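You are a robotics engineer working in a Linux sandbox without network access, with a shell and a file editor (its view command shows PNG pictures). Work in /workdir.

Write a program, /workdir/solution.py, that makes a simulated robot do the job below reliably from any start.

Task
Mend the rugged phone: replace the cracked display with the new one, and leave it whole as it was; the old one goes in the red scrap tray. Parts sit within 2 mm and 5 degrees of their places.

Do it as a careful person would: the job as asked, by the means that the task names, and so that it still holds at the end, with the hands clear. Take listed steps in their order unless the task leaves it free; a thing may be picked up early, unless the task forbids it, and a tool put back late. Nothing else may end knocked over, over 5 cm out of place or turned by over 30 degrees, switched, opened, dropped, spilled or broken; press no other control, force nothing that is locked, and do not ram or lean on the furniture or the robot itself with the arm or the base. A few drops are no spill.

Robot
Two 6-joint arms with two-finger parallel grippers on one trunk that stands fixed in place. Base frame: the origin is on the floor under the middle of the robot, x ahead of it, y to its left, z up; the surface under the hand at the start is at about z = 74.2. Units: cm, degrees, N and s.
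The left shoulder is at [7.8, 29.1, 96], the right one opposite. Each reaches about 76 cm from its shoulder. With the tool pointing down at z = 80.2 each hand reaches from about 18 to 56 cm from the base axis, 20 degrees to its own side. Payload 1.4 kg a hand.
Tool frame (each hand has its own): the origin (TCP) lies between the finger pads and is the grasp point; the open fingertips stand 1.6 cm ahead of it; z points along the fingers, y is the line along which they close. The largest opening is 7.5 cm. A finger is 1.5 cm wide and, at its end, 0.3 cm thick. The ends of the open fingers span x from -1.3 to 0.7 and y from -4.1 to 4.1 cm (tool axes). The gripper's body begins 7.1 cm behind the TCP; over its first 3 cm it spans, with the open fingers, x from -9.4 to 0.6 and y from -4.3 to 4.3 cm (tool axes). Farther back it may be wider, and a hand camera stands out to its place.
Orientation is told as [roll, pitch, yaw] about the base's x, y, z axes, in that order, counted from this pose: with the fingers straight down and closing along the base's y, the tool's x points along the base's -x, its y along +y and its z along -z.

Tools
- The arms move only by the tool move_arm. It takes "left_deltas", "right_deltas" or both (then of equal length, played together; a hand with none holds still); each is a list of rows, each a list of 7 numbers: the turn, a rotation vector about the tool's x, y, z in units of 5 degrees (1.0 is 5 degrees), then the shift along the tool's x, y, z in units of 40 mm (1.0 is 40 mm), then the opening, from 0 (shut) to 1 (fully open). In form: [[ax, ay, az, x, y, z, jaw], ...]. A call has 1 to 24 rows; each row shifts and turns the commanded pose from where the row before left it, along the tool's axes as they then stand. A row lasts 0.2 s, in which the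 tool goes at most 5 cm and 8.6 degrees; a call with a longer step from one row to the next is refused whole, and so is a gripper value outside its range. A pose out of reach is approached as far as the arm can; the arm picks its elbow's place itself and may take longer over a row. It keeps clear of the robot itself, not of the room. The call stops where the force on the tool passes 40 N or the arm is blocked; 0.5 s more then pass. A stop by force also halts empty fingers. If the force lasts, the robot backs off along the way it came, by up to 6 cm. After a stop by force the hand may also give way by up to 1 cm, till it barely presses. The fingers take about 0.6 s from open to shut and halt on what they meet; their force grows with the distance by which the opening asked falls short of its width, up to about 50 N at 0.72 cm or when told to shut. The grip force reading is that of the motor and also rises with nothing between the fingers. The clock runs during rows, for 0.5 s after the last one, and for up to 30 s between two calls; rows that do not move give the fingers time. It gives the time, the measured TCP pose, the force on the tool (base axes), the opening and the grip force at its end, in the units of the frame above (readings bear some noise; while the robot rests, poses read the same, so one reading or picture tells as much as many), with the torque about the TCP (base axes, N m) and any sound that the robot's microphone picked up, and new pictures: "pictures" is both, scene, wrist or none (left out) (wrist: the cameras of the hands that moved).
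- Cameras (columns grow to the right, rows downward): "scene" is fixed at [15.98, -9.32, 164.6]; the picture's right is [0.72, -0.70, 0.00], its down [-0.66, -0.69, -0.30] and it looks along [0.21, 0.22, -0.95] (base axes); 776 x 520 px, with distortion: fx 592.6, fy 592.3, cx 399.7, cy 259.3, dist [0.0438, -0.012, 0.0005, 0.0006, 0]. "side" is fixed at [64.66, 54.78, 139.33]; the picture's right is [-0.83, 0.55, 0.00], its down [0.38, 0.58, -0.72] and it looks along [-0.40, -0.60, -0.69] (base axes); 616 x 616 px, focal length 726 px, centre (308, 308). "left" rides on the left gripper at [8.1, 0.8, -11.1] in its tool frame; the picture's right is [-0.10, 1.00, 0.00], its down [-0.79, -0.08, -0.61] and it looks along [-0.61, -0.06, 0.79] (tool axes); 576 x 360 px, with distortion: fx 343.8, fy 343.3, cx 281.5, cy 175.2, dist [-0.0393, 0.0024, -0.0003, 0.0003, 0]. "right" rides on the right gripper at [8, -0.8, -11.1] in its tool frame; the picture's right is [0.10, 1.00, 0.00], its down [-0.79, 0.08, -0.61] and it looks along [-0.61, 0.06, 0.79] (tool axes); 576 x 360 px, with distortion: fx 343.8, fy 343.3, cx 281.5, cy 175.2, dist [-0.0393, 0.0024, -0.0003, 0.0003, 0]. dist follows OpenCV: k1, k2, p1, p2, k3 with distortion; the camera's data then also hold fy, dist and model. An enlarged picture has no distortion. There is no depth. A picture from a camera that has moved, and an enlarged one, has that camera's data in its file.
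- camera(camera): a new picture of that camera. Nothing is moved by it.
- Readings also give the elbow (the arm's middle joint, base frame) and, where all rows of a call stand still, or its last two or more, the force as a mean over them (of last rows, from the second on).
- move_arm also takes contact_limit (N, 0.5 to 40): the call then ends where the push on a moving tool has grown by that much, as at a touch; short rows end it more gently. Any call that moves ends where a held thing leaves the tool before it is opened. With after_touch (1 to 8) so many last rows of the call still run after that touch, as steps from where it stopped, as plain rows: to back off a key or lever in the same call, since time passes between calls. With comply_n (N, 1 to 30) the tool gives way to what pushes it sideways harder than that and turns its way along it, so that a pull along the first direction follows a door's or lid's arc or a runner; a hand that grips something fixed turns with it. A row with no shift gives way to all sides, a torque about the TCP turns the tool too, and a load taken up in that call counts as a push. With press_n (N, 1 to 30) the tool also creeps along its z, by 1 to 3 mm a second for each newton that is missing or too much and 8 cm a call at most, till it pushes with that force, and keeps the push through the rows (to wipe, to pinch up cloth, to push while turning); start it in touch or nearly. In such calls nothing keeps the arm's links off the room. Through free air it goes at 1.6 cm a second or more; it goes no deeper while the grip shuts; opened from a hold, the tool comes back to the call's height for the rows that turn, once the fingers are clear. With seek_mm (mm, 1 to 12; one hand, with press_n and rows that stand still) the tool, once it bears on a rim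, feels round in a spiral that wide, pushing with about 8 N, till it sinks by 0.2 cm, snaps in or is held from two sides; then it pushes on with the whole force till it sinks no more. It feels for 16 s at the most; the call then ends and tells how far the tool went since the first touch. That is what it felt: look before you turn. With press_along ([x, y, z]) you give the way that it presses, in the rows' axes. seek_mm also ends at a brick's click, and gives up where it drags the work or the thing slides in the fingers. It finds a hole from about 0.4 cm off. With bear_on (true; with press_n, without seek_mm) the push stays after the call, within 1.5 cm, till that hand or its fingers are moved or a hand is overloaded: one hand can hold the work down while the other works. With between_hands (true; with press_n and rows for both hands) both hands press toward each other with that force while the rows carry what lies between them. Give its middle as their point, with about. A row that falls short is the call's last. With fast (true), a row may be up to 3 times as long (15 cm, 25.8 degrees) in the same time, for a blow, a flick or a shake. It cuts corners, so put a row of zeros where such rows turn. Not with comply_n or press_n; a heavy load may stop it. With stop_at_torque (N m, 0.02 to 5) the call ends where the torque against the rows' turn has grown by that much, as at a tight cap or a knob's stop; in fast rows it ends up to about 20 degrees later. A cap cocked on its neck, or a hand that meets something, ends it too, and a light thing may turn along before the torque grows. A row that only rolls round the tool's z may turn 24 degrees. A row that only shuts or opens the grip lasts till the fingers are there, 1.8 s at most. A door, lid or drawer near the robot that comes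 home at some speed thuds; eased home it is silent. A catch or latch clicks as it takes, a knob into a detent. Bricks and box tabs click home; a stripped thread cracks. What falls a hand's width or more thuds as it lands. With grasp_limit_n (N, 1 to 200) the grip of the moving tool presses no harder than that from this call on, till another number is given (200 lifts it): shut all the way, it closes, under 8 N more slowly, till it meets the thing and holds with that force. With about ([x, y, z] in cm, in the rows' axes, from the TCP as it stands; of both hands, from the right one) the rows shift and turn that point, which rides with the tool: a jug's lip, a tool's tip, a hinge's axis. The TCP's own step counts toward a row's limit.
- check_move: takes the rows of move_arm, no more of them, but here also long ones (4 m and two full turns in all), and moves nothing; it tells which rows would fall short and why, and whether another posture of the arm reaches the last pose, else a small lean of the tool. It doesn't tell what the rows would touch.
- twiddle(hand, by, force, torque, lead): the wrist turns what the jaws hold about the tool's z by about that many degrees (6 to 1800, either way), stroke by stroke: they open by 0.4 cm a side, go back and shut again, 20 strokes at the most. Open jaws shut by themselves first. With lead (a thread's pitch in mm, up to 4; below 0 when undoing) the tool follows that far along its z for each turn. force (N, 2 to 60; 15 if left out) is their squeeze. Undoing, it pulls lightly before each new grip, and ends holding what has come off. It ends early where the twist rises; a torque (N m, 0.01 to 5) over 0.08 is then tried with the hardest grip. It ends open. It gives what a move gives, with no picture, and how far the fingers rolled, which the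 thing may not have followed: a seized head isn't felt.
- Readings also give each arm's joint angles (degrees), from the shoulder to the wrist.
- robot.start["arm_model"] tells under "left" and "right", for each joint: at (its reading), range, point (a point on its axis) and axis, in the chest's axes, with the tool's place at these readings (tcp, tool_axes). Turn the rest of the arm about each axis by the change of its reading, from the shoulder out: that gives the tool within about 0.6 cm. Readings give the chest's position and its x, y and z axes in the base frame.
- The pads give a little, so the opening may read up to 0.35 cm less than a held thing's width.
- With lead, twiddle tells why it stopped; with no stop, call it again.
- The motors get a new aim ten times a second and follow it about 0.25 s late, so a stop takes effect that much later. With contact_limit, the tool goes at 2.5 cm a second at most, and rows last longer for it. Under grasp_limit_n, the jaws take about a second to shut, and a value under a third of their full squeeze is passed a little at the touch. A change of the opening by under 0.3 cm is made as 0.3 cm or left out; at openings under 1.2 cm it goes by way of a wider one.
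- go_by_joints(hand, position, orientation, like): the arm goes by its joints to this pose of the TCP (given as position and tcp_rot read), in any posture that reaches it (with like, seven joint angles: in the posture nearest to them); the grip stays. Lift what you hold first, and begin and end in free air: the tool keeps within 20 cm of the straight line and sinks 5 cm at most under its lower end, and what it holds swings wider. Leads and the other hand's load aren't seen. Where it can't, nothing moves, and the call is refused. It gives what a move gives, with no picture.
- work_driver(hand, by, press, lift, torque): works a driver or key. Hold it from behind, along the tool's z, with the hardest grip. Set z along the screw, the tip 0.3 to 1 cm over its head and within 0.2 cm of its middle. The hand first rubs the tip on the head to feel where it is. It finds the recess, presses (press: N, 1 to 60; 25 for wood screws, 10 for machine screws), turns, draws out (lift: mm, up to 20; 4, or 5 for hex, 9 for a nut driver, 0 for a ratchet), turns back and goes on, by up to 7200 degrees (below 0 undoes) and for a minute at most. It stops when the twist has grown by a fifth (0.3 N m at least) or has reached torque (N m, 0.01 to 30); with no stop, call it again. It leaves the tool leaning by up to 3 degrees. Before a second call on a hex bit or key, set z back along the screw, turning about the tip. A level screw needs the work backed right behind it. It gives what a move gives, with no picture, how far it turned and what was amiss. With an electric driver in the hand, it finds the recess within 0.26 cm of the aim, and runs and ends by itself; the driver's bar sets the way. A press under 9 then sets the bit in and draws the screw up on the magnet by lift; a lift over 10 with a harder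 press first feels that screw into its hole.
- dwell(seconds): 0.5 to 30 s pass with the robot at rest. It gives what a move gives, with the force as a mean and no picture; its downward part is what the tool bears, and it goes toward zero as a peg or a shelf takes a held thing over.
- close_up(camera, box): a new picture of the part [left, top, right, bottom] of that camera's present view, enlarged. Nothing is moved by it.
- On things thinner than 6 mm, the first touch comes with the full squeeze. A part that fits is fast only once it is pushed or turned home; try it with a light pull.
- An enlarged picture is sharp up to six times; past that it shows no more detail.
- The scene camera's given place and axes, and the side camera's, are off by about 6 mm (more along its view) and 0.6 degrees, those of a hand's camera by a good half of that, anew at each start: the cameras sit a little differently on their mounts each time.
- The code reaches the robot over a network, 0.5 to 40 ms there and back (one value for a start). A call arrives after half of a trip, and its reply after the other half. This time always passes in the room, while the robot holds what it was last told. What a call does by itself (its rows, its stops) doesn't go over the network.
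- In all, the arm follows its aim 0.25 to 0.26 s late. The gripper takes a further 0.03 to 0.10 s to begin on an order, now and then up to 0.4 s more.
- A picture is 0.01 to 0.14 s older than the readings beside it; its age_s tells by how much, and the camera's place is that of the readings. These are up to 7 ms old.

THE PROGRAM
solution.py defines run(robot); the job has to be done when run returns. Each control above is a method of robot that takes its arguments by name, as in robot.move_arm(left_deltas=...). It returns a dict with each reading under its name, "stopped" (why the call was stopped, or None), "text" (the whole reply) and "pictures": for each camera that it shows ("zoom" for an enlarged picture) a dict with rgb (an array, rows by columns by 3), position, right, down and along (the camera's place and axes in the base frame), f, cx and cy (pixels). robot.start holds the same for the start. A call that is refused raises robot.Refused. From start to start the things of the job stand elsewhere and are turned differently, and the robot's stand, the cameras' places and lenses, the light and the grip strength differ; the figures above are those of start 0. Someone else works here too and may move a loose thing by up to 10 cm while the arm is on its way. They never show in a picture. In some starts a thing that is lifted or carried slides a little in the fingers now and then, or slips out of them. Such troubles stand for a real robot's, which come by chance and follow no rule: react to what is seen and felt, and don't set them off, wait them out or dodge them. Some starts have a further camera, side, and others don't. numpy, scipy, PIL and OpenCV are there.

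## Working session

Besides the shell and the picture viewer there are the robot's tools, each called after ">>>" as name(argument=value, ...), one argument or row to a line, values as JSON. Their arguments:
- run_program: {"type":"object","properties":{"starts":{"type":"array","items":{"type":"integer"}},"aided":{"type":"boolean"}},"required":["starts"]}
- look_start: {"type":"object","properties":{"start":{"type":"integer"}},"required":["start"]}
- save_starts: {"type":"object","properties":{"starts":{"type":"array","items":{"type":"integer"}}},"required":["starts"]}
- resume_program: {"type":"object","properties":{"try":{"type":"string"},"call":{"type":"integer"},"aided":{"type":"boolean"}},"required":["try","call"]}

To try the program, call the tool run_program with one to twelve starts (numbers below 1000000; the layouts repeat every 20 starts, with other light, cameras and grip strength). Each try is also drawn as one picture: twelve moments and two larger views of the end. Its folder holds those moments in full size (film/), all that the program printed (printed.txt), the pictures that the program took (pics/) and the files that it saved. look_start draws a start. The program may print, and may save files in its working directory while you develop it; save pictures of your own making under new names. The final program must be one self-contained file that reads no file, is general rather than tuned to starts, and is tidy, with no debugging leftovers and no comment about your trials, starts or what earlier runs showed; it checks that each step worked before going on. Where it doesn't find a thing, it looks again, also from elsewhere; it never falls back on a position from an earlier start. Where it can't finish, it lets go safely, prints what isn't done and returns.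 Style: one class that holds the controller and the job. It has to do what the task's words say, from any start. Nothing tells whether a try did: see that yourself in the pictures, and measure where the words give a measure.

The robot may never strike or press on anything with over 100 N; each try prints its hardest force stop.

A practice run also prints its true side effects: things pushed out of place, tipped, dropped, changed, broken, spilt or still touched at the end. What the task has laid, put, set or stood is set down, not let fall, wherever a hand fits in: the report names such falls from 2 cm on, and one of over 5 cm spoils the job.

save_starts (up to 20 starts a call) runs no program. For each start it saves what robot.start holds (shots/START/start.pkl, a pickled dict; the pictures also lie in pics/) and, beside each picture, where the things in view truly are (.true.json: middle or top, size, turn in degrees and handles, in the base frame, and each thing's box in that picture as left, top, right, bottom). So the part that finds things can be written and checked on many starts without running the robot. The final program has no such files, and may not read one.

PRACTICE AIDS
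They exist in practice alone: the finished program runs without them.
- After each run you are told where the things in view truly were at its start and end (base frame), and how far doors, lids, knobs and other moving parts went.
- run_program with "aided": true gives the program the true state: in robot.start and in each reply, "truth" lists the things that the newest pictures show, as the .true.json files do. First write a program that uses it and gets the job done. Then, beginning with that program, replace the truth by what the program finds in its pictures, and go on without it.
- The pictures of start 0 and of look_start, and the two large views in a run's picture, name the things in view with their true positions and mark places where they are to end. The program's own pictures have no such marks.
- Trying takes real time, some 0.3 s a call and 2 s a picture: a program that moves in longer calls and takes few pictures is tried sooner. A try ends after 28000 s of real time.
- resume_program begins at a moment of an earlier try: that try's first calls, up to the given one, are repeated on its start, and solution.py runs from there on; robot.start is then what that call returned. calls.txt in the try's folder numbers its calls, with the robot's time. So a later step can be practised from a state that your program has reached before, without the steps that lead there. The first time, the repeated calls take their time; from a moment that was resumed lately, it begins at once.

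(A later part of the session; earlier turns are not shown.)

```bash
cd /workdir; sed -n 1,520p dev/p2.py
```

```text
# ---------------------------------------------------------------- the parts and how they are handled

CLOSE_VIEW, LONG_VIEW = [130, 0, 430, 190], [85, 0, 475, 244]       # boxes in a hand camera's picture

# size: half length, half width and height. The fingers open to opening and take the part with their tips that
# high above its foot, at along from its middle. It meets the phone at entry above its seat, and counts as
# seated while its x, y, z and heading are within play. Its first look is the usual one off the phone, its second on it.
BUMPER = dict(size=(.86, 3.3, 1.35), opening=7.5, tips=.45, along=0, view=CLOSE_VIEW, entry=1.1, play=(.25, .2, .3, 3),
              pull_at=(0,))
BRACKET = dict(size=(.52, 2.2, .4), opening=5.7, tips=.1, view=CLOSE_VIEW, entry=.4, play=(.13, .13, .14, 2.5),
               looks=[bracket_shape(), bracket_shape(True)])
DISPLAY = dict(size=(5.65, 2.5, .5), opening=6.3, tips=.27, along=-3, view=LONG_VIEW, entry=.15, play=(.08, .07, .12, .8),
               looks=[display_shape(), display_shape(4.95), display_shape(5.195)])
BEZEL = dict(size=(7.2, 3., .7), opening=7.3, tips=.12, along=-4, view=LONG_VIEW, entry=.5, play=(.2, .14, .35, 1.2),
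             pull_at=(6, -6), drag_at=-6)

# In the order in which they come off.
PARTS = {
    'grey bumper': dict(BUMPER, looks=[bumper_shape('grey', -1)], seat=pose([-6.65, 0, 2.25])),
    'orange bumper': dict(BUMPER, looks=[bumper_shape('orange', 1)], seat=pose([6.65, 0, 2.25])),
    'bezel': dict(BEZEL, looks=[bezel_shape()], seat=pose([0, 0, 2.41])),
    'near bracket': dict(BRACKET, seat=pose([-6, 0, 2.53]), along=-.1),
    'far bracket': dict(BRACKET, seat=pose([6, 0, 2.53]), along=0),
    'cracked display': dict(DISPLAY, seat=pose([0, 0, 2.43])),
    'new display': dict(DISPLAY, seat=pose([0, 0, 2.43]))}
BRACKETS = ('far bracket', 'near bracket')
SNAP_FITS = ('bezel', 'grey bumper', 'orange bumper')
THINGS = dict(PARTS, fixture=dict(looks=[fixture_shape()], size=(9.2, 4.55, 1.8)),
              body=dict(looks=[body_shape()], size=(7.2, 2.85, 2.9)),
              tray=dict(looks=[tray_shape()], size=(8, 5.5, 2.4)),
              rest=dict(looks=[rest_shape()], size=(3.4, 2, 1.1)),
              reserve=dict(looks=[[]], size=(7.6, 5, .01)))      # mat that is kept free for the bezel

HOME = dict(left=pose([27, 42, 94], DOWN), right=pose([27, -36, 94], DOWN))
NO_BIAS = (np.zeros(3), np.eye(3))
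SNAP_FORCE, WEIGHT = 7., 2.         # the pull that a snap fit withstands, and the phone's weight
MOST_GIVE, MOST_PUSH = 7.8, 13.     # how far a pushing arm's aim may lie from its tool; what the glass bears
# The ranges of the pulling hand's lean, and of the holding hand's place on the glass, bearing and tilt.
PULL_CHOICES = [(0, 31), (-3.5, 3.5), (.3, 1.1), (10, 120), (25, 70)]
# In the phone's frame: the bench, and the leaflet that leans back behind the phone.
SURROUNDINGS = [corners(span(40), span(60), (-1, 0)),
                np.r_[corners((11, 40), span(60), [0]), corners((19, 40), span(60), [26])]]
FINE, ROUGH = np.array([.05, .05, .2, .7, .7, .4]), np.array([.12, .12, .2, 1, 1, 1])       # tolerances of a pose


def grasp_pose(name, lean, along=None):
    """The tool's pose in a part's frame, leaning forward by lean, with the fingers at its two sides."""
    axes = turn(y=-lean) @ DOWN
    tip = np.array([.05 + .01 * lean, 0, 1.6])
    height = PARTS[name]['tips'] + (.62 - tip[0]) * np.sin(np.radians(lean))
    return pose([PARTS[name]['along'] if along is None else along, 0, height] - axes @ tip, axes)


def holding_way(body, x, y, bearing, tilt, spin):
    """The poses by which the shut right hand comes in from aside and touches the glass at x, y."""
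    touch = body @ pose([x, y, 2.95], turn(z=bearing) @ turn(y=-tilt) @ turn(z=spin) @ DOWN) @ rise(-1.6)
    return [rise(2.2) @ touch @ rise(-9), rise(2.2) @ touch, touch]


def downward(T):
    """The way in which a slanted hand pushes on the phone: down, and a little along its fingers."""
    return np.r_[.2 * T[:2, 2] / np.linalg.norm(T[:2, 2]), -1]


def holding_force(pull_at, hold_at):
    """The push that keeps the phone from tipping about its other end when a snap fit is pulled off."""
    end = THINGS['body']['size'][0]
    return (SNAP_FORCE * (end + abs(pull_at)) - WEIGHT * end) / (end + hold_at * np.sign(pull_at))


def pieces_of(name):
    return [solid['corners'] for solid in THINGS[name]['looks'][0]]


def box_of(name):
    length, width, height = THINGS[name]['size']
    return [corners(span(length), span(width), (0, height))]


def underside(pieces):
    """Points all over the lower faces of these upright pieces."""
    def spaced(values):
        return np.linspace(values.min(), values.max(), int(np.ptp(values) / .6) + 2)

    return np.concatenate([corners(spaced(piece[:, 0]), spaced(piece[:, 1]), [piece[:, 2].min()]) for piece in pieces])


class Mender:
    """The controller of both arms, what is known of the bench, and the job. Whatever goes wrong
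    raises a RuntimeError, after which the hands are brought to safety and the step is tried again."""

    def __init__(self, robot):
        self.robot = robot
        self.reply = robot.start
        self.part = None                                                    # the one that is being worked on
        self.arm = {hand: arm_model(robot.start, hand) for hand in HOME}
        self.aim = {hand: self.reading(hand) for hand in HOME}
        self.jaw = {hand: 1. for hand in HOME}
        self.friction = {hand: np.array(FRICTION) for hand in HOME}
        self.play = {hand: np.zeros(6) for hand in HOME}
        self.bias = {hand: NO_BIAS for hand in HOME}                        # true against read pose
        self.in_camera = {}                                                 # each tool, seen from its camera
        self.things = {}                                                    # name: what it is on, pose, shape
        self.free = np.zeros(GRID.shape[:2], bool)                          # where bare mat was seen
        self.spot = {}                                                      # where each part last lay on the bench
        self.snapped = set(SNAP_FITS)
        self.astray = set()                                                 # parts that fell or were moved
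        self.way_out = []                                                   # of the hand that holds the phone down
        self.attempt = 0
        self.misfits = 0                                                    # times that this part did not sit

    # ------------------------------------------------------------ readings and what is where

    def reading(self, hand):
        return pose(self.reply[hand + '_position'], turn(*self.reply[hand + '_tcp_rot']) @ DOWN)

    def opening(self, hand):
        return self.reply[hand + '_gripper_width']

    def joints(self, hand):
        """The joint readings, refined by the finer reading of the tool's place."""
        q = np.array(self.reply[hand + '_joint angles'])[JOINTS]
        weight = np.array([6., 6, 6, 1, 1, 1])
        rows = np.r_[jacobian(self.arm[hand], q) * weight[:, None], np.eye(6)]
        error = np.r_[gap(self.reading(hand), forward(self.arm[hand], q)) * weight, np.zeros(6)]
        return q + np.linalg.lstsq(rows, error, rcond=None)[0]

    def reckoned(self, hand):
        """The tool's pose by the readings, less the play in the gears."""
        return stepped(self.reading(hand), -jacobian(self.arm[hand], self.joints(hand)) @ self.play[hand])

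    def tool(self, hand):
        """Where the tool truly is."""
        shift, twist_axes = self.bias[hand]
        return pose(shift) @ self.reckoned(hand) @ pose(axes=twist_axes)

    def as_read(self, hand, T):
        """What the readings will say when the tool truly is at T."""
        shift, twist_axes = self.bias[hand]
        return pose(-shift) @ T @ pose(axes=twist_axes.T)

    def where(self, name):
        if name in self.things:
            return self.where(self.things[name]['on']) @ self.things[name]['pose']
        return np.eye(4) if name == 'bench' else self.tool(name)

    def put(self, name, on, T):
        """Note that a thing now is at T, on the bench, on another thing or in a hand."""
        shape = THINGS[name]['looks'][:2][-1 if on == 'body' else 0]
        self.things[name] = dict(on=on, pose=inv(self.where(on)) @ T, shape=shape)

    def on(self, base):
        return [name for name, thing in self.things.items() if thing['on'] == base]

    def seat(self, name):
        return self.where('body') @ PARTS[name]['seat']

    def off_seat(self, name):
        return gap(inv(self.seat(name)) @ self.where(name), np.eye(4))

    def ground(self, points, margin, pieces=box_of, but=None):
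        """The height of whatever lies under each point, or within the margin of it."""
        top = np.full(points.shape[:-1], BENCH)
        for name in set(self.things) - {but, *self.on('left'), *self.on('right')}:
            T = self.where(name)
            level = inv(flat(*T[:2, 3], 0, heading(T)))
            plan = apply(level, points)[..., :2]
            for piece in pieces(name):
                piece = apply(level @ T, piece)
                inside = ((plan > piece[:, :2].min(0) - margin) & (plan < piece[:, :2].max(0) + margin)).all(-1)
                top[inside] = np.maximum(top[inside], piece[:, 2].max())
        return top

    def lowered(self, name, T):
        """The pose T, raised or lowered until the part just touches what lies under it."""
        points = apply(T, underside(pieces_of(name)))
        return rise((self.ground(points, -.1, pieces_of, name) - points[:, 2]).max()) @ T

    def resting(self, name):
        """The ways in which a stray part might lie where it is: as low as it can, level, or leaning to a side."""
        def tilted(roll, pitch):
            return self.lowered(name, flat(*T[:3, 3], heading(T)) @ pose(axes=turn(roll, pitch)))

        T = self.where(name)
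        poses = [tilted(roll, pitch) for roll in range(-30, 31, 6) for pitch in range(-18, 19, 6)]
        return [min(poses, key=lambda T: T[2, 3])] + [tilted(roll, 0) for roll in (0, -20, 20)]

    # ------------------------------------------------------------ moving

    def rows(self, hand, way):
        rows = []
        for before, T in zip([self.aim[hand]] + way, way):
            v, axes = gap(T, before), before[:3, :3]
            rows.append([*map(float, axes.T @ v[3:] / 5), *map(float, axes.T @ v[:3] / 4), self.jaw[hand]])
        return rows

    def command(self, hand, goals, **options):
        """Send the arm's aim along these poses."""
        way = [T for before, goal in zip([self.aim[hand]] + goals, goals) for T in between(before, goal, 4.8, 8.3)]
        for first in range(0, len(way), 24):
            before, stretch = self.joints(hand), way[first:first + 24]
            self.reply = self.robot.move_arm(**{hand + '_deltas': self.rows(hand, stretch)}, **options)
            self.aim[hand] = stretch[-1]
            self.play[hand] = np.clip(self.play[hand] + self.joints(hand) - before, -BACKLASH, BACKLASH)
            sound = self.reply['text'].partition('heard:')[2]
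            if 'pop' in sound:
                self.snapped.discard(self.part)
            elif 'snap' in sound and self.part in SNAP_FITS:
                self.snapped.add(self.part)
            if self.reply['stopped'] or 'out of reach' in self.reply['text']:
                trouble = self.reply['stopped'] or f'a pose was out of reach of the {hand} arm'
                for each in HOME:
                    self.set_aim(each, self.reading(each))
                raise RuntimeError(trouble)

    def set_aim(self, hand, T):
        """Set the aim outright: rows only add to it, so that it drifts, and a stop leaves it unknown."""
        self.aim[hand] = T
        angles = Rotation.from_matrix(T[:3, :3] @ DOWN).as_euler('xyz', degrees=True)
        try:
            self.reply = self.robot.go_by_joints(hand=hand, position=T[:3, 3].tolist(), orientation=angles.tolist(),
                                                 like=self.reply[hand + '_joint angles'])
        except self.robot.Refused:
            pass

    def leading(self, hand, q, direction):
        """The aim that makes the joints come to q in these directions, or rest there."""
        up, down = self.friction[hand]
        return forward(self.arm[hand], q + np.where(direction > 0, up, np.where(direction < 0, -down, (up - down) / 2)))

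    def glide(self, hand, *goals, step=2.):
        """Move in straight lines through these true poses."""
        arm, q = self.arm[hand], self.joints(hand)
        T, way = forward(arm, q), []
        for goal in goals:
            for T in between(T, self.as_read(hand, goal), step, min(3 * step, 7.5)):
                before, q = q, inverse(arm, T, q)
                if q is None or q[2] < 20:
                    raise RuntimeError(f'the {hand} arm cannot reach that far')
                way.append(self.leading(hand, q, (q - before) * (np.abs(q - before) > .03)))
        self.command(hand, way + way[-1:])

    def lift(self, hand, height, step=.6):
        self.glide(hand, rise(height) @ self.tool(hand), step=step)

    def travel(self, hand, goal):
        """Go to a true pose by a low way on which the fingers and their load clear everything."""
        points, step, room = np.concatenate(hand_pieces(hand, self.opening(hand))[:4]), 3., 1.8
        for name in self.on(hand):
            points, step, room = np.r_[points, apply(self.things[name]['pose'], underside(box_of(name)))], 1.5, 1.
        start = self.tool(hand)
        way = [start] + between(start, goal, step, 2 * step)
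        swept = np.array([apply(T, points) for T in way])
        heights = np.array([T[2, 3] for T in way])
        needed = heights + (self.ground(swept, step / 2 + .6) + room - swept[..., 2]).max(1)
        way = [rise(max(0, up)) @ T for up, T in zip(maximum_filter1d(needed, 3) - heights, way)]
        if way[0][2, 3] > start[2, 3] + .3:
            self.glide(hand, way[0], step=1.)
        self.glide(hand, *way[1:], step=1.2 * step)
        if way[-1][2, 3] > goal[2, 3] + .3:
            self.glide(hand, goal, step=1.)
        self.set_aim(hand, self.aim[hand])

    def go_home(self, hand):
        if hand == 'right':
            self.bias[hand] = NO_BIAS
        if np.linalg.norm(gap(HOME[hand], self.tool(hand))[:3]) > 5:
            self.travel(hand, HOME[hand])

    def slant(self, hand):
        """How the tool moves when the shoulder alone lifts it by 1 cm."""
        column = jacobian(self.arm[hand], self.joints(hand))[:, 1]
        return column / column[2]

    def gauge(self, hand, tolerance):
        """The matrix that weighs a pose's error by these six tolerances. What is off sideways
        counts as it would be once the shoulder had put the height right."""
        matrix = np.eye(6)
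        matrix[:, 2] = -self.slant(hand)
        matrix[2, 2] = 1
        return matrix / np.array(tolerance)[:, None]

    def within(self, hand, goal, tolerance):
        return np.abs(self.gauge(hand, tolerance) @ gap(goal, self.tool(hand))).max() < 1

    def nudge(self, hand, goal, tolerance):
        """One small move toward a true pose, by those joints that do more good than their jitter does harm."""
        q, gauge = self.joints(hand), self.gauge(hand, tolerance)
        J = jacobian(self.arm[hand], q)
        effect, error = gauge @ J, gauge @ gap(goal, self.tool(hand))
        jitter = np.c_[np.linalg.solve(J, .04 * np.eye(6)), .09 * np.eye(6)]
        options = []
        for moved in list(itertools.product((False, True), repeat=6))[1:]:
            change, moved = np.zeros(6), np.array(moved)
            change[moved] = np.linalg.lstsq(effect[:, moved], error, rcond=None)[0]
            cost = ((error - effect @ change) ** 2).sum() + ((effect[:, moved] @ jitter[moved]) ** 2).sum()
            options.append((cost, change))
        change = min(options, key=lambda option: option[0])[1]
        change = .85 * change + (BACKLASH * np.sign(change) - self.play[hand]) * (change != 0)
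        self.command(hand, [self.leading(hand, q + change, change)] * 2)
        made = (self.joints(hand) - q) * np.sign(change)
        short = np.where(made < .4 * np.abs(change), .3, np.clip(np.abs(change) - made, -.4, .3))
        known = self.friction[hand]
        known[(change < 0).astype(int), range(6)] += .2 * short * (change != 0)
        known[:] = np.clip(known, np.multiply(FRICTION, .6), np.multiply(FRICTION, 1.6))

    def settle(self, hand, goal, tolerance, tries=12):
        """Nudge the tool until it is within these six tolerances of a true pose."""
        for _ in range(tries):
            if self.within(hand, goal, tolerance):
                return
            self.nudge(hand, goal, tolerance)

    def lower(self, hand, height):
        """Sink to this height by the shoulder alone, so that the jitter of the other joints plays no part."""
        q = self.joints(hand)
        change = np.zeros(6)
        change[1] = (height - self.tool(hand)[2, 3]) / jacobian(self.arm[hand], q)[2, 1]
        count = int(abs(change[1]) / .3) + 1
        self.command(hand, [self.leading(hand, q + change * (i + 1) / count, change) for i in range(count)])

    def relax(self, hand):
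        self.command(hand, [self.leading(hand, self.joints(hand), np.zeros(6))])

    def grip(self, hand, opening, force=25):
        if opening == 0 or abs(opening / 7.5 - self.jaw[hand]) > .01:
            self.jaw[hand] = opening / 7.5
            self.command(hand, [self.aim[hand]] * 3, grasp_limit_n=force)

    # ------------------------------------------------------------ planning

    def posture(self, hand, T):
        return posture(self.arm[hand], self.as_read(hand, T))

    def bend(self, hand, T):
        """The elbow's bend with the tool at T; 0 if that is out of reach or too near the trunk."""
        camera, q = apply(T, [8.1, 0, -11.1]), self.posture(hand, T)
        return 0 if q is None or T[0, 3] < 20 or camera[0] < 20.5 and camera[2] < 86.5 else q[2]

    def can_go(self, **ways):
        """Whether the arms can follow these aims."""
        rows = {hand + '_deltas': self.rows(hand, way) for hand, way in ways.items()}
        return 'would fall short' not in self.robot.check_move(**rows)['text']

    def finger_room(self, name, grasp):
        """How far the ends of the fingers stay above whatever lies beside a part."""
        ends = [hand_pieces('left', opening)[:2] for opening in (PARTS[name]['opening'], 2 * PARTS[name]['size'][1])]
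        points = apply(self.where(name) @ grasp, np.reshape(ends, (-1, 3)))
        return (points[:, 2] - self.ground(points, 0, pieces_of, name)).min()

    def best_grasp(self, hand, name, *places, along=None):
        """The grasp of least lean that leaves the elbow well bent with the part at all these places, and its merit."""
        grasps = [grasp_pose(name, lean, along) for lean in range(0, 31, 5)]
        bends = np.array([min(self.bend(hand, T @ grasp) for T in places) for grasp in grasps])
        merits = np.maximum(np.minimum(bends, 58) - 1.5 * np.arange(7), 0)
        return grasps[merits.argmax()], merits.max()

    def rooms(self, name, near, margin=1.):
        """Poses on the mat with bare mat around them for a part and the fingers, the nearest first."""
        half = np.array([max(PARTS[name]['size'][0], 1.6), PARTS[name]['opening'] / 2 + .4]) + margin
        points = np.dstack([GRID, np.full(GRID.shape[:2], BENCH)])
        bare = self.free & (self.ground(points, .6) == BENCH)
        fits = cv2.erode(bare.astype(np.uint8), np.ones((2 * half / CELL).astype(int) | 1))[::3, ::3] > 0
        places = points[::3, ::3][fits]
        places = places[places[:, 0] + half[0] < self.where('fixture')[0, 3] + 10]
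        order = np.argsort(np.linalg.norm(places[:, :2] - near, axis=1))
        return [flat(*place, heading(self.where('fixture'))) for place in places[order]]

    def find_room(self, hand, name, near, usable):
        """The nearest room that is usable; looks over more of the mat while there is none."""
        for _ in itertools.chain([None], self.vantages(hand, near)):
            for T in self.rooms(name, near):
                if usable(T):
                    return T
        raise RuntimeError('there is no room on the mat')

    def strength(self, q):
        """The hardest push on the phone that the soft right arm can give in this posture."""
        T = forward(self.arm['right'], q)
        give = np.linalg.norm(gap(pushing(self.arm['right'], q, 10 * downward(T)), T)[:3])
        return min(MOST_PUSH, 10 * MOST_GIVE / give)

    def plan_pull(self, name):
        """A grasp on a snap fit and a way in for the holding hand, with room between the hands and force to spare."""
        def merit(choice, along):
            grasp, way = grasp_pose(name, choice[0], along), holding_way(body, *choice[1:])
            holder, worker = [extents(T, shut) for T in way], extents(part @ grasp, gripping)
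            room = min(clearance(holder[2][6:], others) - .3, clearance(holder[2], pulled) + .8)
            apart = min(clearance(extent, worker) - spare for extent, spare in zip(holder, (1.2, 0, 0)))
            value = min(apart, 2.2) + min(apart - 1, 0) + min(room, 1.5) + 2 * min(room - .7, 0)
            if min(apart, room) < 0:
                return value - 20
            q, bend = self.posture('right', way[2]), min(self.bend('left', T @ grasp) for T in places)
            if q is None or not bend:
                return value - 10
            leeway = min(q[2] - 38, np.abs(q[:, None] - self.arm['right']['range']).min(), 18)
            spare = self.strength(q) - holding_force(PARTS[name]['seat'][0, 3] + along, choice[1])
            return value + (.35 + .1 * self.attempt) * min(spare, 1.5) + .08 * leeway + .05 * min(bend, 52)

        body, part = self.where('body'), self.where(name)
        places = [part] + [self.where(each) for each in ['reserve'] if name == 'bezel' and each in self.things]
        shut, gripping = hand_pieces('right', 0), hand_pieces('left', 2 * PARTS[name]['size'][1])
        pulled = extents(part, [np.r_[piece, piece + [0, 0, .7]] for piece in pieces_of(name)])
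        others = np.concatenate([extents(body, SURROUNDINGS)] + [extents(self.where(each), box_of(each)) for each in self.things])
        plans, rng = [], np.random.default_rng(self.attempt)
        for enough in (6.5, 5.5, 3):
            for along, spin in itertools.product(PARTS[name]['pull_at'], ((-115, -45), (45, 115))):
                result = differential_evolution(lambda choice: -merit(choice, along), PULL_CHOICES + [spin], maxiter=28,
                                                popsize=7, polish=False, seed=rng)
                grasp, way = grasp_pose(name, result.x[0], along), holding_way(body, *result.x[1:])
                if self.can_go(left=[self.as_read('left', part @ grasp)] * 4, right=[self.aim['right']] + way):
                    plans.append((-result.fun, grasp, way))
            if plans and max(plan[0] for plan in plans) > enough:
                return max(plans, key=lambda plan: plan[0])[1:]
        raise RuntimeError(f'there is no way to hold the phone down beside the {name}')

    # ------------------------------------------------------------ looking

    def picture(self, camera, box=None):
        if box:
            view = make_view(self.robot.close_up(camera=camera, box=box)['pictures']['zoom'])
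        else:
            view = make_view(self.robot.camera(camera=camera)['pictures'][camera])
        if camera in HOME:
            self.in_camera.setdefault(camera, inv(view['pose']) @ self.reading(camera))
        return dict(view, camera=camera)

    def scene(self, view):
        """All known things as a scene whose root is a picture's camera."""
        scene, camera = {name: dict(thing) for name, thing in self.things.items()}, view['camera']
        for hand in HOME:
            scene[hand] = dict(on='bench', pose=self.tool(hand), shape=hand_shape(hand, self.opening(hand), .6))
        if camera not in HOME:
            return dict(scene, bench=dict(on='camera', pose=inv(view['pose'])))
        scene[camera] = dict(on='camera', pose=self.in_camera[camera], shape=hand_shape(camera, self.opening(camera), .15))
        return dict(scene, slack=dict(on=camera, pose=np.eye(4)), bench=dict(on='slack', pose=inv(self.tool(camera))))

    def match(self, view, names, spreads, search=0, least=.6):
        """Track these things in a picture; if enough of their edges match, keep the result and give their share."""
        scene, hand = self.scene(view), view['camera']
        for name in {*self.on(hand), *self.astray} - set(names):
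            scene[name]['shape'] = [dict(solid, material=FINGER) for solid in scene[name]['shape']]
        share = track(view, scene, names, spreads, search)
        if share < least:
            return 0
        if 'slack' in spreads:
            truly, read = inv(scene['slack']['pose'] @ scene['bench']['pose']), self.reckoned(hand)
            self.bias[hand] = (truly[:3, 3] - read[:3, 3], read[:3, :3].T @ truly[:3, :3])
        for name in set(spreads) & set(self.things):
            self.things[name]['pose'] = scene[name]['pose']
        return share

    def locate(self, view, names, spread, search=0, least=.6):
        """Match a thing, with what it carries, in any of its looks; a stray part also in any way that it may lie."""
        name = names[0]
        thing, results = self.things[name], []
        looks = sorted(THINGS[name]['looks'], key=lambda shape: shape is not thing['shape'])
        starts = [thing['pose']] + (self.resting(name) if search and name in self.astray else [])
        for start, shape in itertools.product(starts, looks):
            self.things[name] = dict(thing, pose=start, shape=shape)
            results.append((self.match(view, names, {name: spread}, search, least), self.things[name]))
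            if results[-1][0] > (.85 if name in self.astray else 0):
                break
        share, self.things[name] = max(results, key=lambda result: result[0])
        return share

    def match_phone(self, view, search=0, loose=None):
        """Correct a hand's bias by the phone; the left hand also follows the body's play in the fixture."""
        spreads = dict(slack=np.array([1, 1, 1, 3, 3, 3]) * (.22 + .7 * search ** .5))
        if view['camera'] == 'left':
            spreads['body'] = [.02, .02, 1e-3, 1e-2, 1e-2, .15]
        if loose:
            spreads[loose] = [.1, .1, .05, .5, .5, 1]
        found = self.match(view, ['fixture', 'body'] + self.on('body'), spreads, search)
        play = np.array([.1, .1, 0, 0, 0, .8])
        self.things['body']['pose'] = twist(np.clip(gap(self.things['body']['pose'], np.eye(4)), -play, play))
        return found

    def see_phone(self, hand, box, search=0, loose=None):
        view = self.picture(hand, box)
        if not (self.match_phone(view, search, loose) or self.match_phone(view, search + 1.8, loose)):
            raise RuntimeError(f'the phone does not look as expected to the {hand} hand')
        return view

    def see(self, hand, name, search=0):
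        """Correct a thing's pose by a close picture; says whether it is there."""
        box = THINGS[name].get('view', LONG_VIEW)
        if self.things[name]['on'] == 'body':
            view = self.see_phone(hand, box, search, None if name in self.snapped else name)
            return (self.locate(view, [name], np.full(6, 1e-3), least=.4)
                    or self.locate(view, [name], [.5, .5, .3, 4, 4, 8], 1.2, .7))
        view, tilt = self.picture(hand, box), .3 if THINGS[name]['size'][0] < 1 else 1.
        if name in self.astray:
            tilt = 10 if search else 4
            self.match_phone(view, search)
        spread = [1, 1, .5, tilt, tilt, 5] if search else [.2, .2, .15, tilt / 2, tilt / 2, 1.5]
        return self.locate(view, [name], spread, search)

    def map_mat(self, view):
        """Note where a picture shows bare mat. The arms may hide it from the scene camera."""
        tone, known = overhead(view, self.scene(view), BENCH)
        mat = cv2.medianBlur((resemblance(tone, SHADE) > .4).astype(np.uint8), 7) > 0
        self.free = np.where(~grown(known != MAT, .6) & (mat | (view['camera'] in HOME)), mat, self.free)

    def vantages(self, hand, near):
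        """Wide pictures of the bench from one place after another, beginning with those best for this point."""
        side = 1 if hand == 'left' else -1
        places = [pose([x, side * y, 90], DOWN) for x in (25, 35) for y in (-5, 9, 23, 37)]
        places.sort(key=lambda T: np.linalg.norm(T[:2, 3] + [5, 0] - near))
        for T in [None] + [T for T in places if self.bend(hand, T)]:
            if T is None:
                for each in HOME:
                    self.go_home(each)
            else:
                self.travel(hand, T)
            view = self.picture('scene' if T is None else hand)
            self.map_mat(view)
            yield view
```

```bash
cd /workdir; sed -n 520,1032p dev/p2.py
```

```text
            yield view

    def seek(self, hand, name, foot=0):
        """Search the bench for a thing whose foot is about so high, with what it carries."""
        last = self.where(name)
        names = [name] + self.on(name) + [part for base in self.on(name) for part in self.on(base)]
        length, width, height = THINGS[name]['size']
        twins = [each for each in self.things if each != name and THINGS[each]['looks'] is THINGS[name]['looks']]
        self.put(name, 'bench', np.eye(4))
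        template = from_above({each: self.things[each] for each in names}, np.hypot(length, width) + 1.5)
        self.put(name, 'bench', last)
        for view in self.vantages(hand, last[:2, 3]):
            others = {key: node for key, node in self.scene(view).items() if key not in names}
            places = best_places(template, *overhead(view, others, BENCH + foot + .8 * height))
            for x, y, yaw in places + [(*last[:2, 3], heading(last))] * (name in self.astray):
                self.put(name, 'bench', flat(x, y, BENCH + foot, yaw))
                if self.confirm(view, names) and all(
                        np.linalg.norm(gap(self.where(name), self.where(twin))[:2]) > 1.5 for twin in twins):
                    return
            self.put(name, 'bench', last)
        raise RuntimeError(f'the {name} is nowhere to be seen')

    def confirm(self, view, names):
        """Check a thing's supposed place in an enlarged picture, and refine it."""
        def along_sight(T, height):
            return pose(eye + (T[:3, 3] - eye) * (height - eye[2]) / (T[2, 3] - eye[2]), T[:3, :3])

        name, guess = names[0], self.where(names[0])
        length, width, height = THINGS[name]['size']
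        uv = pixels(view, apply(placed(self.scene(view), name), corners(span(length + 2), span(width + 2), (0, height))))
        half = np.minimum(np.array([1.6, 1]) * (np.ptp(uv, axis=0) / [3.2, 2]).max(), view['size'] / 2)
        middle = np.clip(uv.mean(0), half, view['size'] - half)
        view = self.picture(view['camera'], [int(v) for v in (*middle - half, *middle + half)])
        eye, tilt = inv(placed(self.scene(view), 'bench'))[:3, 3], 2
        if name in self.astray:
            tilt = 6
            self.put(name, 'bench', along_sight(guess, self.resting(name)[0][2, 3]))
            self.put(name, 'bench', self.resting(name)[0])
        if not self.locate(view, names, [1, 1, 1, tilt, tilt, 8], 1.5):
            return False
        T = self.where(name)
        if name in self.astray:
            self.things[name]['pose'] = along_sight(T, self.lowered(name, along_sight(T, guess[2, 3]))[2, 3])
        else:
            self.put(name, 'bench', along_sight(flat(*T[:3, 3], heading(T)), guess[2, 3]))
        return True

    def calibrate(self, hand):
        """Find the fingers in the hand's own camera, over bare mat."""
        def above(T):
            return T @ pose([-3, 0, 4.6], DOWN)

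        near = self.where('fixture')[:2, 3] + [-8 + 4 * self.attempt, 12 if hand == 'left' else -11]
        self.travel(hand, above(self.find_room(hand, 'grey bumper', near, lambda T: self.bend(hand, above(T)))))
        self.grip(hand, 5.3)
        view = self.picture(hand, CLOSE_VIEW)
        scene = {hand: dict(on='camera', pose=inv(view['pose']) @ self.reading(hand))}
        priors = {hand: (scene[hand]['pose'], np.array([.5, .5, .5, .3, .3, .3]))}
        points, tangents = finger_outline(self.opening(hand))
        for reach in (40, 12, 7, 4, 3):
            S = project_edges(view, scene[hand]['pose'], points, tangents)
            S.update(name=np.full(len(points), hand), a=np.full(len(points), FINGER), b=np.full(len(points), MAT))
            if reach > 12:
                shift = find_shifts(view, S, np.eye(3), .9)[0]
                seen, quality = pixels(view, S['at'] + shift), np.ones(len(points))
            else:
                seen, quality = find_edges(view, S, reach)
            miss = adjust(view, scene, priors, S, seen, quality, min(8, max(1, reach / 3)))
        if ((quality > .4) & (np.abs(miss) < 1.3)).mean() < .75:
            raise RuntimeError(f'the {hand} fingers do not show clearly')
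        self.in_camera[hand] = scene[hand]['pose']

    # ------------------------------------------------------------ taking and laying down

    def holds(self, hand, name):
        return -.5 < self.opening(hand) - 2 * PARTS[name]['size'][1] < .15

    def grasp(self, hand, name, grasp):
        """Bring the open fingers down beside a part, steering by its picture, and shut them on it."""
        def over(height):
            return self.where(name) @ rise(height) @ grasp

        part = PARTS[name]
        self.grip(hand, part['opening'])
        self.travel(hand, over(part['size'][2] + 2))
        self.expect(hand, name, 2)
        self.glide(hand, over(part['size'][2] + .6), step=.7)
        self.expect(hand, name, .6)
        if name in self.astray and self.finger_room(name, grasp) < -.25:
            self.drag(hand, name)
            raise RuntimeError(f'the fingers had no room beside the {name}')
        self.settle(hand, over(part['size'][2] + .3), ROUGH, 4)
        self.glide(hand, over(.03), step=.3)
        for extra in (0, .08, .16):
            self.settle(hand, over(extra), [.12, .15, .06, 1, 1, 1.5], 6)
            self.expect(hand, name)
            self.settle(hand, over(extra), [.25, .3, .08, 2, 2, 3], 4)
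            self.relax(hand)
            self.grip(hand, 0)
            if self.holds(hand, name):
                if self.things[name]['on'] == 'bench' and name not in self.astray:
                    self.spot[name] = self.where(name)
                x, _, z, roll, pitch, _ = gap(grasp @ inv(self.tool(hand)) @ self.where(name), np.eye(4))
                self.put(name, hand, self.tool(hand) @ inv(grasp) @ twist(np.array([x, 0, z, roll, pitch, 0])))
                return
            self.grip(hand, part['opening'])
        if name in self.astray:
            self.drag(hand, name)
        raise RuntimeError(f'the fingers did not get hold of the {name}')

    def drag(self, hand, name):
        """Draw a stray part toward lower ground, under the shut fingertips."""
        T, (length, width, height) = self.where(name), PARTS[name]['size']
        around = apply(T, underside([corners(span(length), span(width + 1.5), [0])]))
        shifts = [turn(z=bearing)[:, 0] * 3 for bearing in range(0, 360, 15)]
        shift = min(shifts, key=lambda shift: (self.ground(around + shift, 0, but=name) ** 2).sum())
        top = apply(T, [PARTS[name].get('drag_at', 0), 0, height])
        touch = max((pose(top, turn(y=-lean) @ DOWN) @ rise(-1.6) for lean in (0, 15, 30)),
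                    key=lambda T: min(self.bend(hand, T), 50))
        self.lift(hand, 3)
        self.grip(hand, 0)
        self.travel(hand, rise(1.5) @ touch)
        self.glide(hand, rise(-2.5) @ touch, pose(shift) @ rise(-3) @ touch, step=.4)
        self.relax(hand)
        self.lift(hand, 4)

    def expect(self, hand, name, search=0):
        """Make sure that a thing is about where it was; if not, have the step begin anew."""
        if self.see(hand, name, search):
            return
        if name == 'tray':
            self.seek(hand, name)
        elif name not in self.snapped:
            self.lose(name)
        raise RuntimeError(f'the {name} was not where it had been')

    def lose(self, name):
        T = self.where(name)
        self.put(name, 'bench', self.lowered(name, flat(*T[:3, 3], heading(T))))
        self.astray.add(name)

    def take(self, hand, name, destination):
        """Pick up a loose part with a grasp that also suits its destination; a stray one where there is room."""
        if self.things[name]['on'] == hand:
            return
        alongs = [PARTS[name]['along']] + [0, -2, 2, -4, 4] * (name in self.astray and PARTS[name]['size'][0] > 4)
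        options = [self.best_grasp(hand, name, self.where(name), destination, along=along) for along in alongs]
        grasp, merit = max(options, key=lambda option: (option[1] > 0, min(self.finger_room(name, option[0]), 0)))
        if not merit:
            raise RuntimeError(f'the {name} is out of reach')
        self.grasp(hand, name, grasp)
        self.lift(hand, 1.3, .4)

    def lay(self, hand, name, T):
        """Set the held part down at T, let go and see that it lies there."""
        goal = T @ inv(self.things[name]['pose'])
        self.travel(hand, rise(1.2) @ goal)
        self.glide(hand, rise(-.7) @ goal, step=.3)
        self.relax(hand)
        self.put(name, 'bench', flat(*self.where(name)[:2, 3], T[2, 3], heading(self.where(name))))
        self.astray.discard(name)
        self.grip(hand, PARTS[name]['opening'])
        self.lift(hand, PARTS[name]['size'][2] + 2)
        self.expect(hand, name, 1.3)

    def park(self, hand, name, near, suits):
        """Lay the held part on the nearest free mat that suits."""
        def usable(T):
            way = [self.as_read(hand, rise(height) @ T @ held) for height in (5, 0)]
            return suits(T) and self.bend(hand, T @ held) > 42 and self.can_go(**{hand: way})

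        held = inv(self.things[name]['pose'])
        for _ in range(4):
            T = self.find_room(hand, name, near, usable)
            self.travel(hand, rise(3) @ T @ held)
            self.map_mat(self.picture(hand))
            if any(np.allclose(T, room) for room in self.rooms(name, near, .4)):
                return self.lay(hand, name, T)
        raise RuntimeError(f'there is no room for the {name}')

    # ------------------------------------------------------------ snap fits

    def rehearse(self, way):
        """Learn the right hand's bias on its way in, before the left hand hides the phone from it."""
        self.grip('right', 0)
        self.way_out = way[:1]
        for T, step, search in zip(way, (3, 1.5), (6, 1.2)):
            self.glide('right', T, step=step)
            self.see_phone('right', LONG_VIEW, search)
        self.stop_holding()

    def hold_down(self, way):
        """Press the phone into its fixture with the tips of the shut right hand."""
        back, over, touch = way
        self.way_out = [back]
        self.glide('right', back, step=3)
        self.set_aim('right', self.aim['right'])
        self.glide('right', over, step=1.5)
        self.settle('right', over, [.25, .25, .4, 2, 2, 2], 4)
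        self.way_out = [self.tool('right'), back]
        self.glide('right', rise(-1.) @ touch, step=.5)
        q = self.joints('right')
        aims = [pushing(self.arm['right'], q, force * downward(touch)) for force in np.linspace(2, self.strength(q), 8)]
        while aims and not self.can_go(right=aims):
            aims.pop()
        if self.part in self.snapped:
            self.command('right', aims)

    def stop_holding(self):
        way, self.way_out = self.way_out, []
        if way:
            self.relax('right')
            self.glide('right', *way, step=1.2)
            self.glide('right', HOME['right'], step=3)
            self.set_aim('right', self.aim['right'])

    def pull_off(self, name):
        """Pull a snap fit off the phone, which the other hand holds down."""
        for hand in HOME:
            self.go_home(hand)
        grasp, way = self.plan_pull(name)
        self.rehearse(way)
        self.grasp('left', name, grasp)
        self.hold_down(way)
        start = self.tool('left')
        for height in (.7, 1.2, 1.8, 2.5, 3.5):
            if name in self.snapped and self.tool('left')[2, 3] < start[2, 3] + .6:
                self.glide('left', rise(height) @ start, step=.25)
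        if name in self.snapped:
            self.glide('left', rise(-.2) @ start, step=.25)
            raise RuntimeError(f'the {name} did not come off')
        if name == 'bezel':     # it springs up and pivots in the fingers; the phone levels it again
            self.glide('left', rise(.4) @ start, step=.3)
        self.stop_holding()
        self.glide('left', rise(2) @ start, step=.4)
        self.see_fit(name, 1)

    def press(self, name, most):
        """Push down harder and harder until the part snaps in."""
        q = self.joints('left')
        for force in range(8, most + 1, 4):
            if name not in self.snapped:
                self.command('left', [pushing(self.arm['left'], q, [0, 0, -force])] * 2)
        self.command('left', [self.leading('left', q, np.zeros(6))])

    def press_home(self, name):
        """Press on a snap fit that lies on its seat, with a fingertip on either side of its middle."""
        def over(height):
            return rise(height) @ self.seat(name) @ touch

        part = PARTS[name]
        grasp, _ = self.best_grasp('left', name, self.seat(name) @ pose([-part['along'], 0, 0]))
        touch = pose([-part['along'], 0, part['size'][2] - part['tips']]) @ grasp
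        self.grip('left', 5.)
        self.travel('left', over(1.8))
        self.see_phone('left', LONG_VIEW, 1.2)
        self.glide('left', over(.7), step=.5)
        self.settle('left', stepped(over(.1), self.slant('left') * .5), [.2, .07, .2, 1, 1, 1])
        self.lower('left', over(-.1)[2, 3])
        self.press(name, 32)
        self.lift('left', 2)

    # ------------------------------------------------------------ fitting

    def measure_hold(self, name):
        """See how the part sits in the left hand, over the bare place that it came from."""
        above = rise(1.3) @ self.spot[name] @ inv(self.things[name]['pose'])
        if np.linalg.norm(gap(above, self.tool('left'))[:3]) > 2:
            self.travel('left', above)
        self.put(name, 'left', self.where(name))
        view = self.picture('left', PARTS[name]['view'])
        if not (self.match(view, [name], {name: [.2, .05, .2, 1, .5, .5]}, .4, .65)
                or self.match(view, [name], {name: [.5, .1, .5, 2, 8, 1]}, 1.2)):
            raise RuntimeError(f'the {name} does not show clearly in the hand')

    def see_fit(self, name, search=0):
        """See the phone and the part that is held over it, which may have slid in the fingers."""
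        view, held = self.see_phone('left', PARTS[name]['view'], search), self.things[name]
        held['shape'], before = PARTS[name]['looks'][:2][-1], held['pose']
        if (not self.match(view, [name], {name: [.06, .02, .06, .5, .5, .3]}, least=.7)
                or np.abs(gap(held['pose'], before) / [.08, .08, .08, 1, 1, 1]).max() > 1):
            self.match(view, [name], {name: [.4, .05, .4, 1, 5, 1]}, .8, .75)

    def align(self, name, shift):
        """Bring the held part to where lowering it by the shoulder will take it into its seat, shifted
        so. Gives the tool's height for the seated part."""
        def over(height):
            entering = rise(entry - .1) @ self.seat(name) @ pose([*shift, 0]) @ inv(self.things[name]['pose'])
            return stepped(entering, self.slant('left') * (height - entry + .1))

        entry = PARTS[name]['entry']
        self.glide('left', over(entry + .4), step=.5)
        for _ in range(5):
            self.settle('left', over(entry + .3), FINE)
            self.see_fit(name)
            if self.within('left', over(entry + .3), 1.4 * FINE):
                break
        return over(0)[2, 3]

    def fit(self, name):
        """Bring the held part into its seat; where it rides on something, try a little aside."""
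        part = PARTS[name]
        self.travel('left', rise(part['entry'] + 1.2) @ self.seat(name) @ inv(self.things[name]['pose']))
        self.see_fit(name, 1.5)
        brackets = [self.off_seat(other)[0] for other in BRACKETS if name == 'bezel']
        for shift in ((0, 0), (0, 0), (-.07, 0), (.07, 0), (0, .06), (0, -.06), (-.14, 0), (.14, 0)):
            if (self.hook_on if 'bumper' in name else self.set_in)(name, np.add(shift, (sum(brackets) / 2, 0))):
                return
        self.misfits += 1
        raise RuntimeError(f'the {name} does not go into its seat')

    def set_in(self, name, shift):
        """Lower a part until it rests, and see whether that is in its seat."""
        self.lower('left', self.align(name, shift) - .3)
        self.see_fit(name)
        return self.sits(name)

    def hook_on(self, name, shift):
        """Lower a bumper just beyond the phone's end, draw it against that end and press it on."""
        end = np.sign(PARTS[name]['seat'][0, 3])
        self.grip('left', 0, 50)
        self.lower('left', self.align(name, shift + [.15 * end, 0]) + .6)
        for height in (.35, -.1):
            self.glide('left', self.seat(name) @ pose([-.2 * end, 0, height]) @ inv(self.things[name]['pose']), step=.2)
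        self.press(name, 28)
        return name in self.snapped

    def sits(self, name):
        return (np.abs(self.off_seat(name)[[0, 1, 2, 5]]) < np.array(PARTS[name]['play']) * (1 + self.misfits / 5)).all()

    def check_seat(self, name):
        self.expect('left', name, .8)
        if not self.sits(name):
            self.misfits += 1
            raise RuntimeError(f'the {name} does not sit in its seat')

    # ------------------------------------------------------------ the job's steps

    def find_phone(self):
        self.put('fixture', 'bench', flat(42, 8, BENCH, 0))
        self.put('body', 'fixture', self.where('fixture'))
        for name in list(PARTS)[:-1]:
            self.put(name, 'body', self.seat(name))
        self.seek('left', 'fixture')

    def find_others(self):
        phone = self.where('fixture')
        self.put('tray', 'bench', phone @ pose([0, -20, 0]))
        self.seek('right', 'tray')
        self.put('new display', 'bench', phone @ pose([0, 15, 0]))
        self.seek('left', 'new display', 1.1)
        self.put('rest', 'bench', rise(-1.1) @ self.where('new display'))

    def get_bearings(self, hand):
        self.travel(hand, self.where('body') @ pose([-3, 0, 10], DOWN))
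        self.see_phone(hand, LONG_VIEW, 5)

    def get_ready(self, hand):
        self.calibrate(hand)
        if hand == 'left':
            self.get_bearings(hand)
        else:
            self.go_home(hand)

    def turn_to(self, name):
        """Begin work on a part; if it has strayed, find it."""
        self.part = name
        if name in self.astray and self.things[name]['on'] == 'bench':
            self.seek('left' if self.where(name)[1, 3] > 0 else 'right', name, 1)

    def parking(self, name):
        """Where a part that is to go back on had best wait, and a test of whether it can be fetched from a place."""
        least = min(48, self.best_grasp('left', name, self.seat(name))[1] - 2)
        near = apply(self.where('fixture'), [PARTS[name]['seat'][0, 3] / 2, 11, 0])[:2]
        return near, lambda T: self.best_grasp('left', name, T, self.seat(name))[1] > least

    def keep_room(self):
        grasp, _ = self.plan_pull('bezel')
        near, suits = self.parking('bezel')
        room = self.find_room('left', 'bezel', near, lambda T: suits(T) and self.bend('left', T @ grasp) > 45)
        self.put('reserve', 'bench', room)

    def remove(self, name):
        """Take a part off the phone, or from wherever it has strayed, and lay it on the mat."""
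        self.turn_to(name)
        if name in self.snapped:
            self.pull_off(name)
        elif self.things[name]['on'] == 'bench' and name not in self.astray:
            return
        self.take('left', name, self.where(name))
        if name == 'bezel':
            self.things.pop('reserve', None)
        self.park('left', name, *self.parking(name))

    def scrap(self, name):
        """Lay the old display in the tray; if no hand reaches both, pass it on by way of the mat."""
        def in_tray():
            return self.where('tray') @ rise(.4)

        def merit(hand, *places):
            return self.best_grasp(hand, name, *places)[1]

        self.turn_to(name)
        for _ in range(3):
            outline = np.abs(apply(inv(in_tray()) @ self.where(name), box_of(name)[0]))
            if self.things[name]['on'] == 'bench' and (outline < [7.9, 5.4, 1.2]).all():
                return self.go_home('right')
            hand, other = sorted(HOME, reverse=True, key=lambda hand: (
                name in self.on(hand), merit(hand, self.where(name), in_tray()), merit(hand, self.where(name))))
            self.go_home(other)
            if hand == 'right' and self.bias[hand] is NO_BIAS and self.things[name]['on'] == 'body':
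                self.get_bearings(hand)
            self.take(hand, name, in_tray() if merit(hand, self.where(name), in_tray()) else self.where(name))
            held = inv(self.things[name]['pose'])
            if self.bend(hand, rise(4) @ in_tray() @ held):
                self.travel(hand, rise(3.2) @ in_tray() @ held)
                self.expect(hand, 'tray', 2.5)
                self.lay(hand, name, in_tray())
            else:
                self.park(hand, name, (32, 0), lambda T: merit(other, T, in_tray()))
        raise RuntimeError('the tray is out of reach')

    def mount(self, name):
        """Put a part on the phone. After a trouble with the bezel, see to the brackets under it first."""
        self.part = name
        recheck = name == 'bezel' and self.attempt and name not in self.snapped
        if recheck or name in self.astray:
            self.remove(name)
        for bracket in BRACKETS if recheck else ():
            if not self.still_sits(bracket):
                self.mount(bracket)
                self.part = name
        if name not in self.snapped:
            self.take('left', name, self.seat(name))
            self.measure_hold(name)
            self.fit(name)
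            self.relax('left')
            self.put(name, 'body', self.seat(name))
            self.grip('left', PARTS[name]['opening'])
            self.lift('left', 2)
        if name in SNAP_FITS and name not in self.snapped:
            self.check_seat(name)
            self.press_home(name)
        if name in self.snapped:
            self.put(name, 'body', self.seat(name))
        elif name in SNAP_FITS:
            raise RuntimeError(f'the {name} did not snap in')
        self.check_seat(name)

    def still_sits(self, name):
        if self.things[name]['on'] != 'body':
            return False
        self.travel('left', rise(2.2) @ self.seat(name) @ self.best_grasp('left', name, self.seat(name))[0])
        self.expect('left', name, 1.5)
        return self.sits(name)

    def recover(self):
        """After a trouble: note what was lost from the fingers, and get the hands into free air."""
        self.stop_holding()
        for hand in HOME:
            self.relax(hand)
            for name in self.on(hand):
                if name in self.snapped:
                    self.put(name, 'body', self.seat(name))
                    self.grip(hand, PARTS[name]['opening'])
                elif not self.holds(hand, name):
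                    self.lose(name)
            low = BENCH + 9 - self.tool(hand)[2, 3]
            if low > 0 and not self.on(hand):
                self.lift(hand, low)

    def persist(self, step, *arguments):
        """Do a step, trying again after troubles; says whether it got done."""
        self.misfits = 0
        for self.attempt in range(9):
            try:
                if self.attempt:
                    self.recover()
                step(*arguments)
                return True
            except (RuntimeError, self.robot.Refused) as trouble:
                print(f'Trouble: {trouble}.')
        return False

    def withdraw(self):
        """Lay down whatever is held, if need be where it came from, and clear the hands away."""
        self.recover()
        for hand in HOME:
            for name in self.on(hand):
                if name in self.spot or self.attempt > 1:
                    self.lay(hand, name, self.spot.get(name, self.seat(name)))
                else:
                    self.park(hand, name, self.where(name)[:2, 3], lambda T: True)
            self.go_home(hand)

    def steps(self):
        steps = [('find the phone', self.find_phone), ('find the tray and the new display', self.find_others)]
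        steps += [(f'set up the {hand} camera', self.get_ready, hand) for hand in ('right', 'left')]
        steps += [('find room for the bezel', self.keep_room)]
        steps += [(f'take off the {name}', self.remove, name) for name in list(PARTS)[:-2]]
        steps += [('lay the cracked display in the tray', self.scrap, 'cracked display')]
        return steps + [(f'fit the {name}', self.mount, name) for name in list(PARTS)[::-1] if name != 'cracked display']

    def mend(self):
        steps = self.steps()
        while steps and self.persist(*steps[0][1:]):
            steps.pop(0)
        self.persist(self.withdraw)
        print('Not done: ' + ', '.join(step[0] for step in steps) + '.' if steps else 'The phone is mended.')


def run(robot):
    Mender(robot).mend()
```

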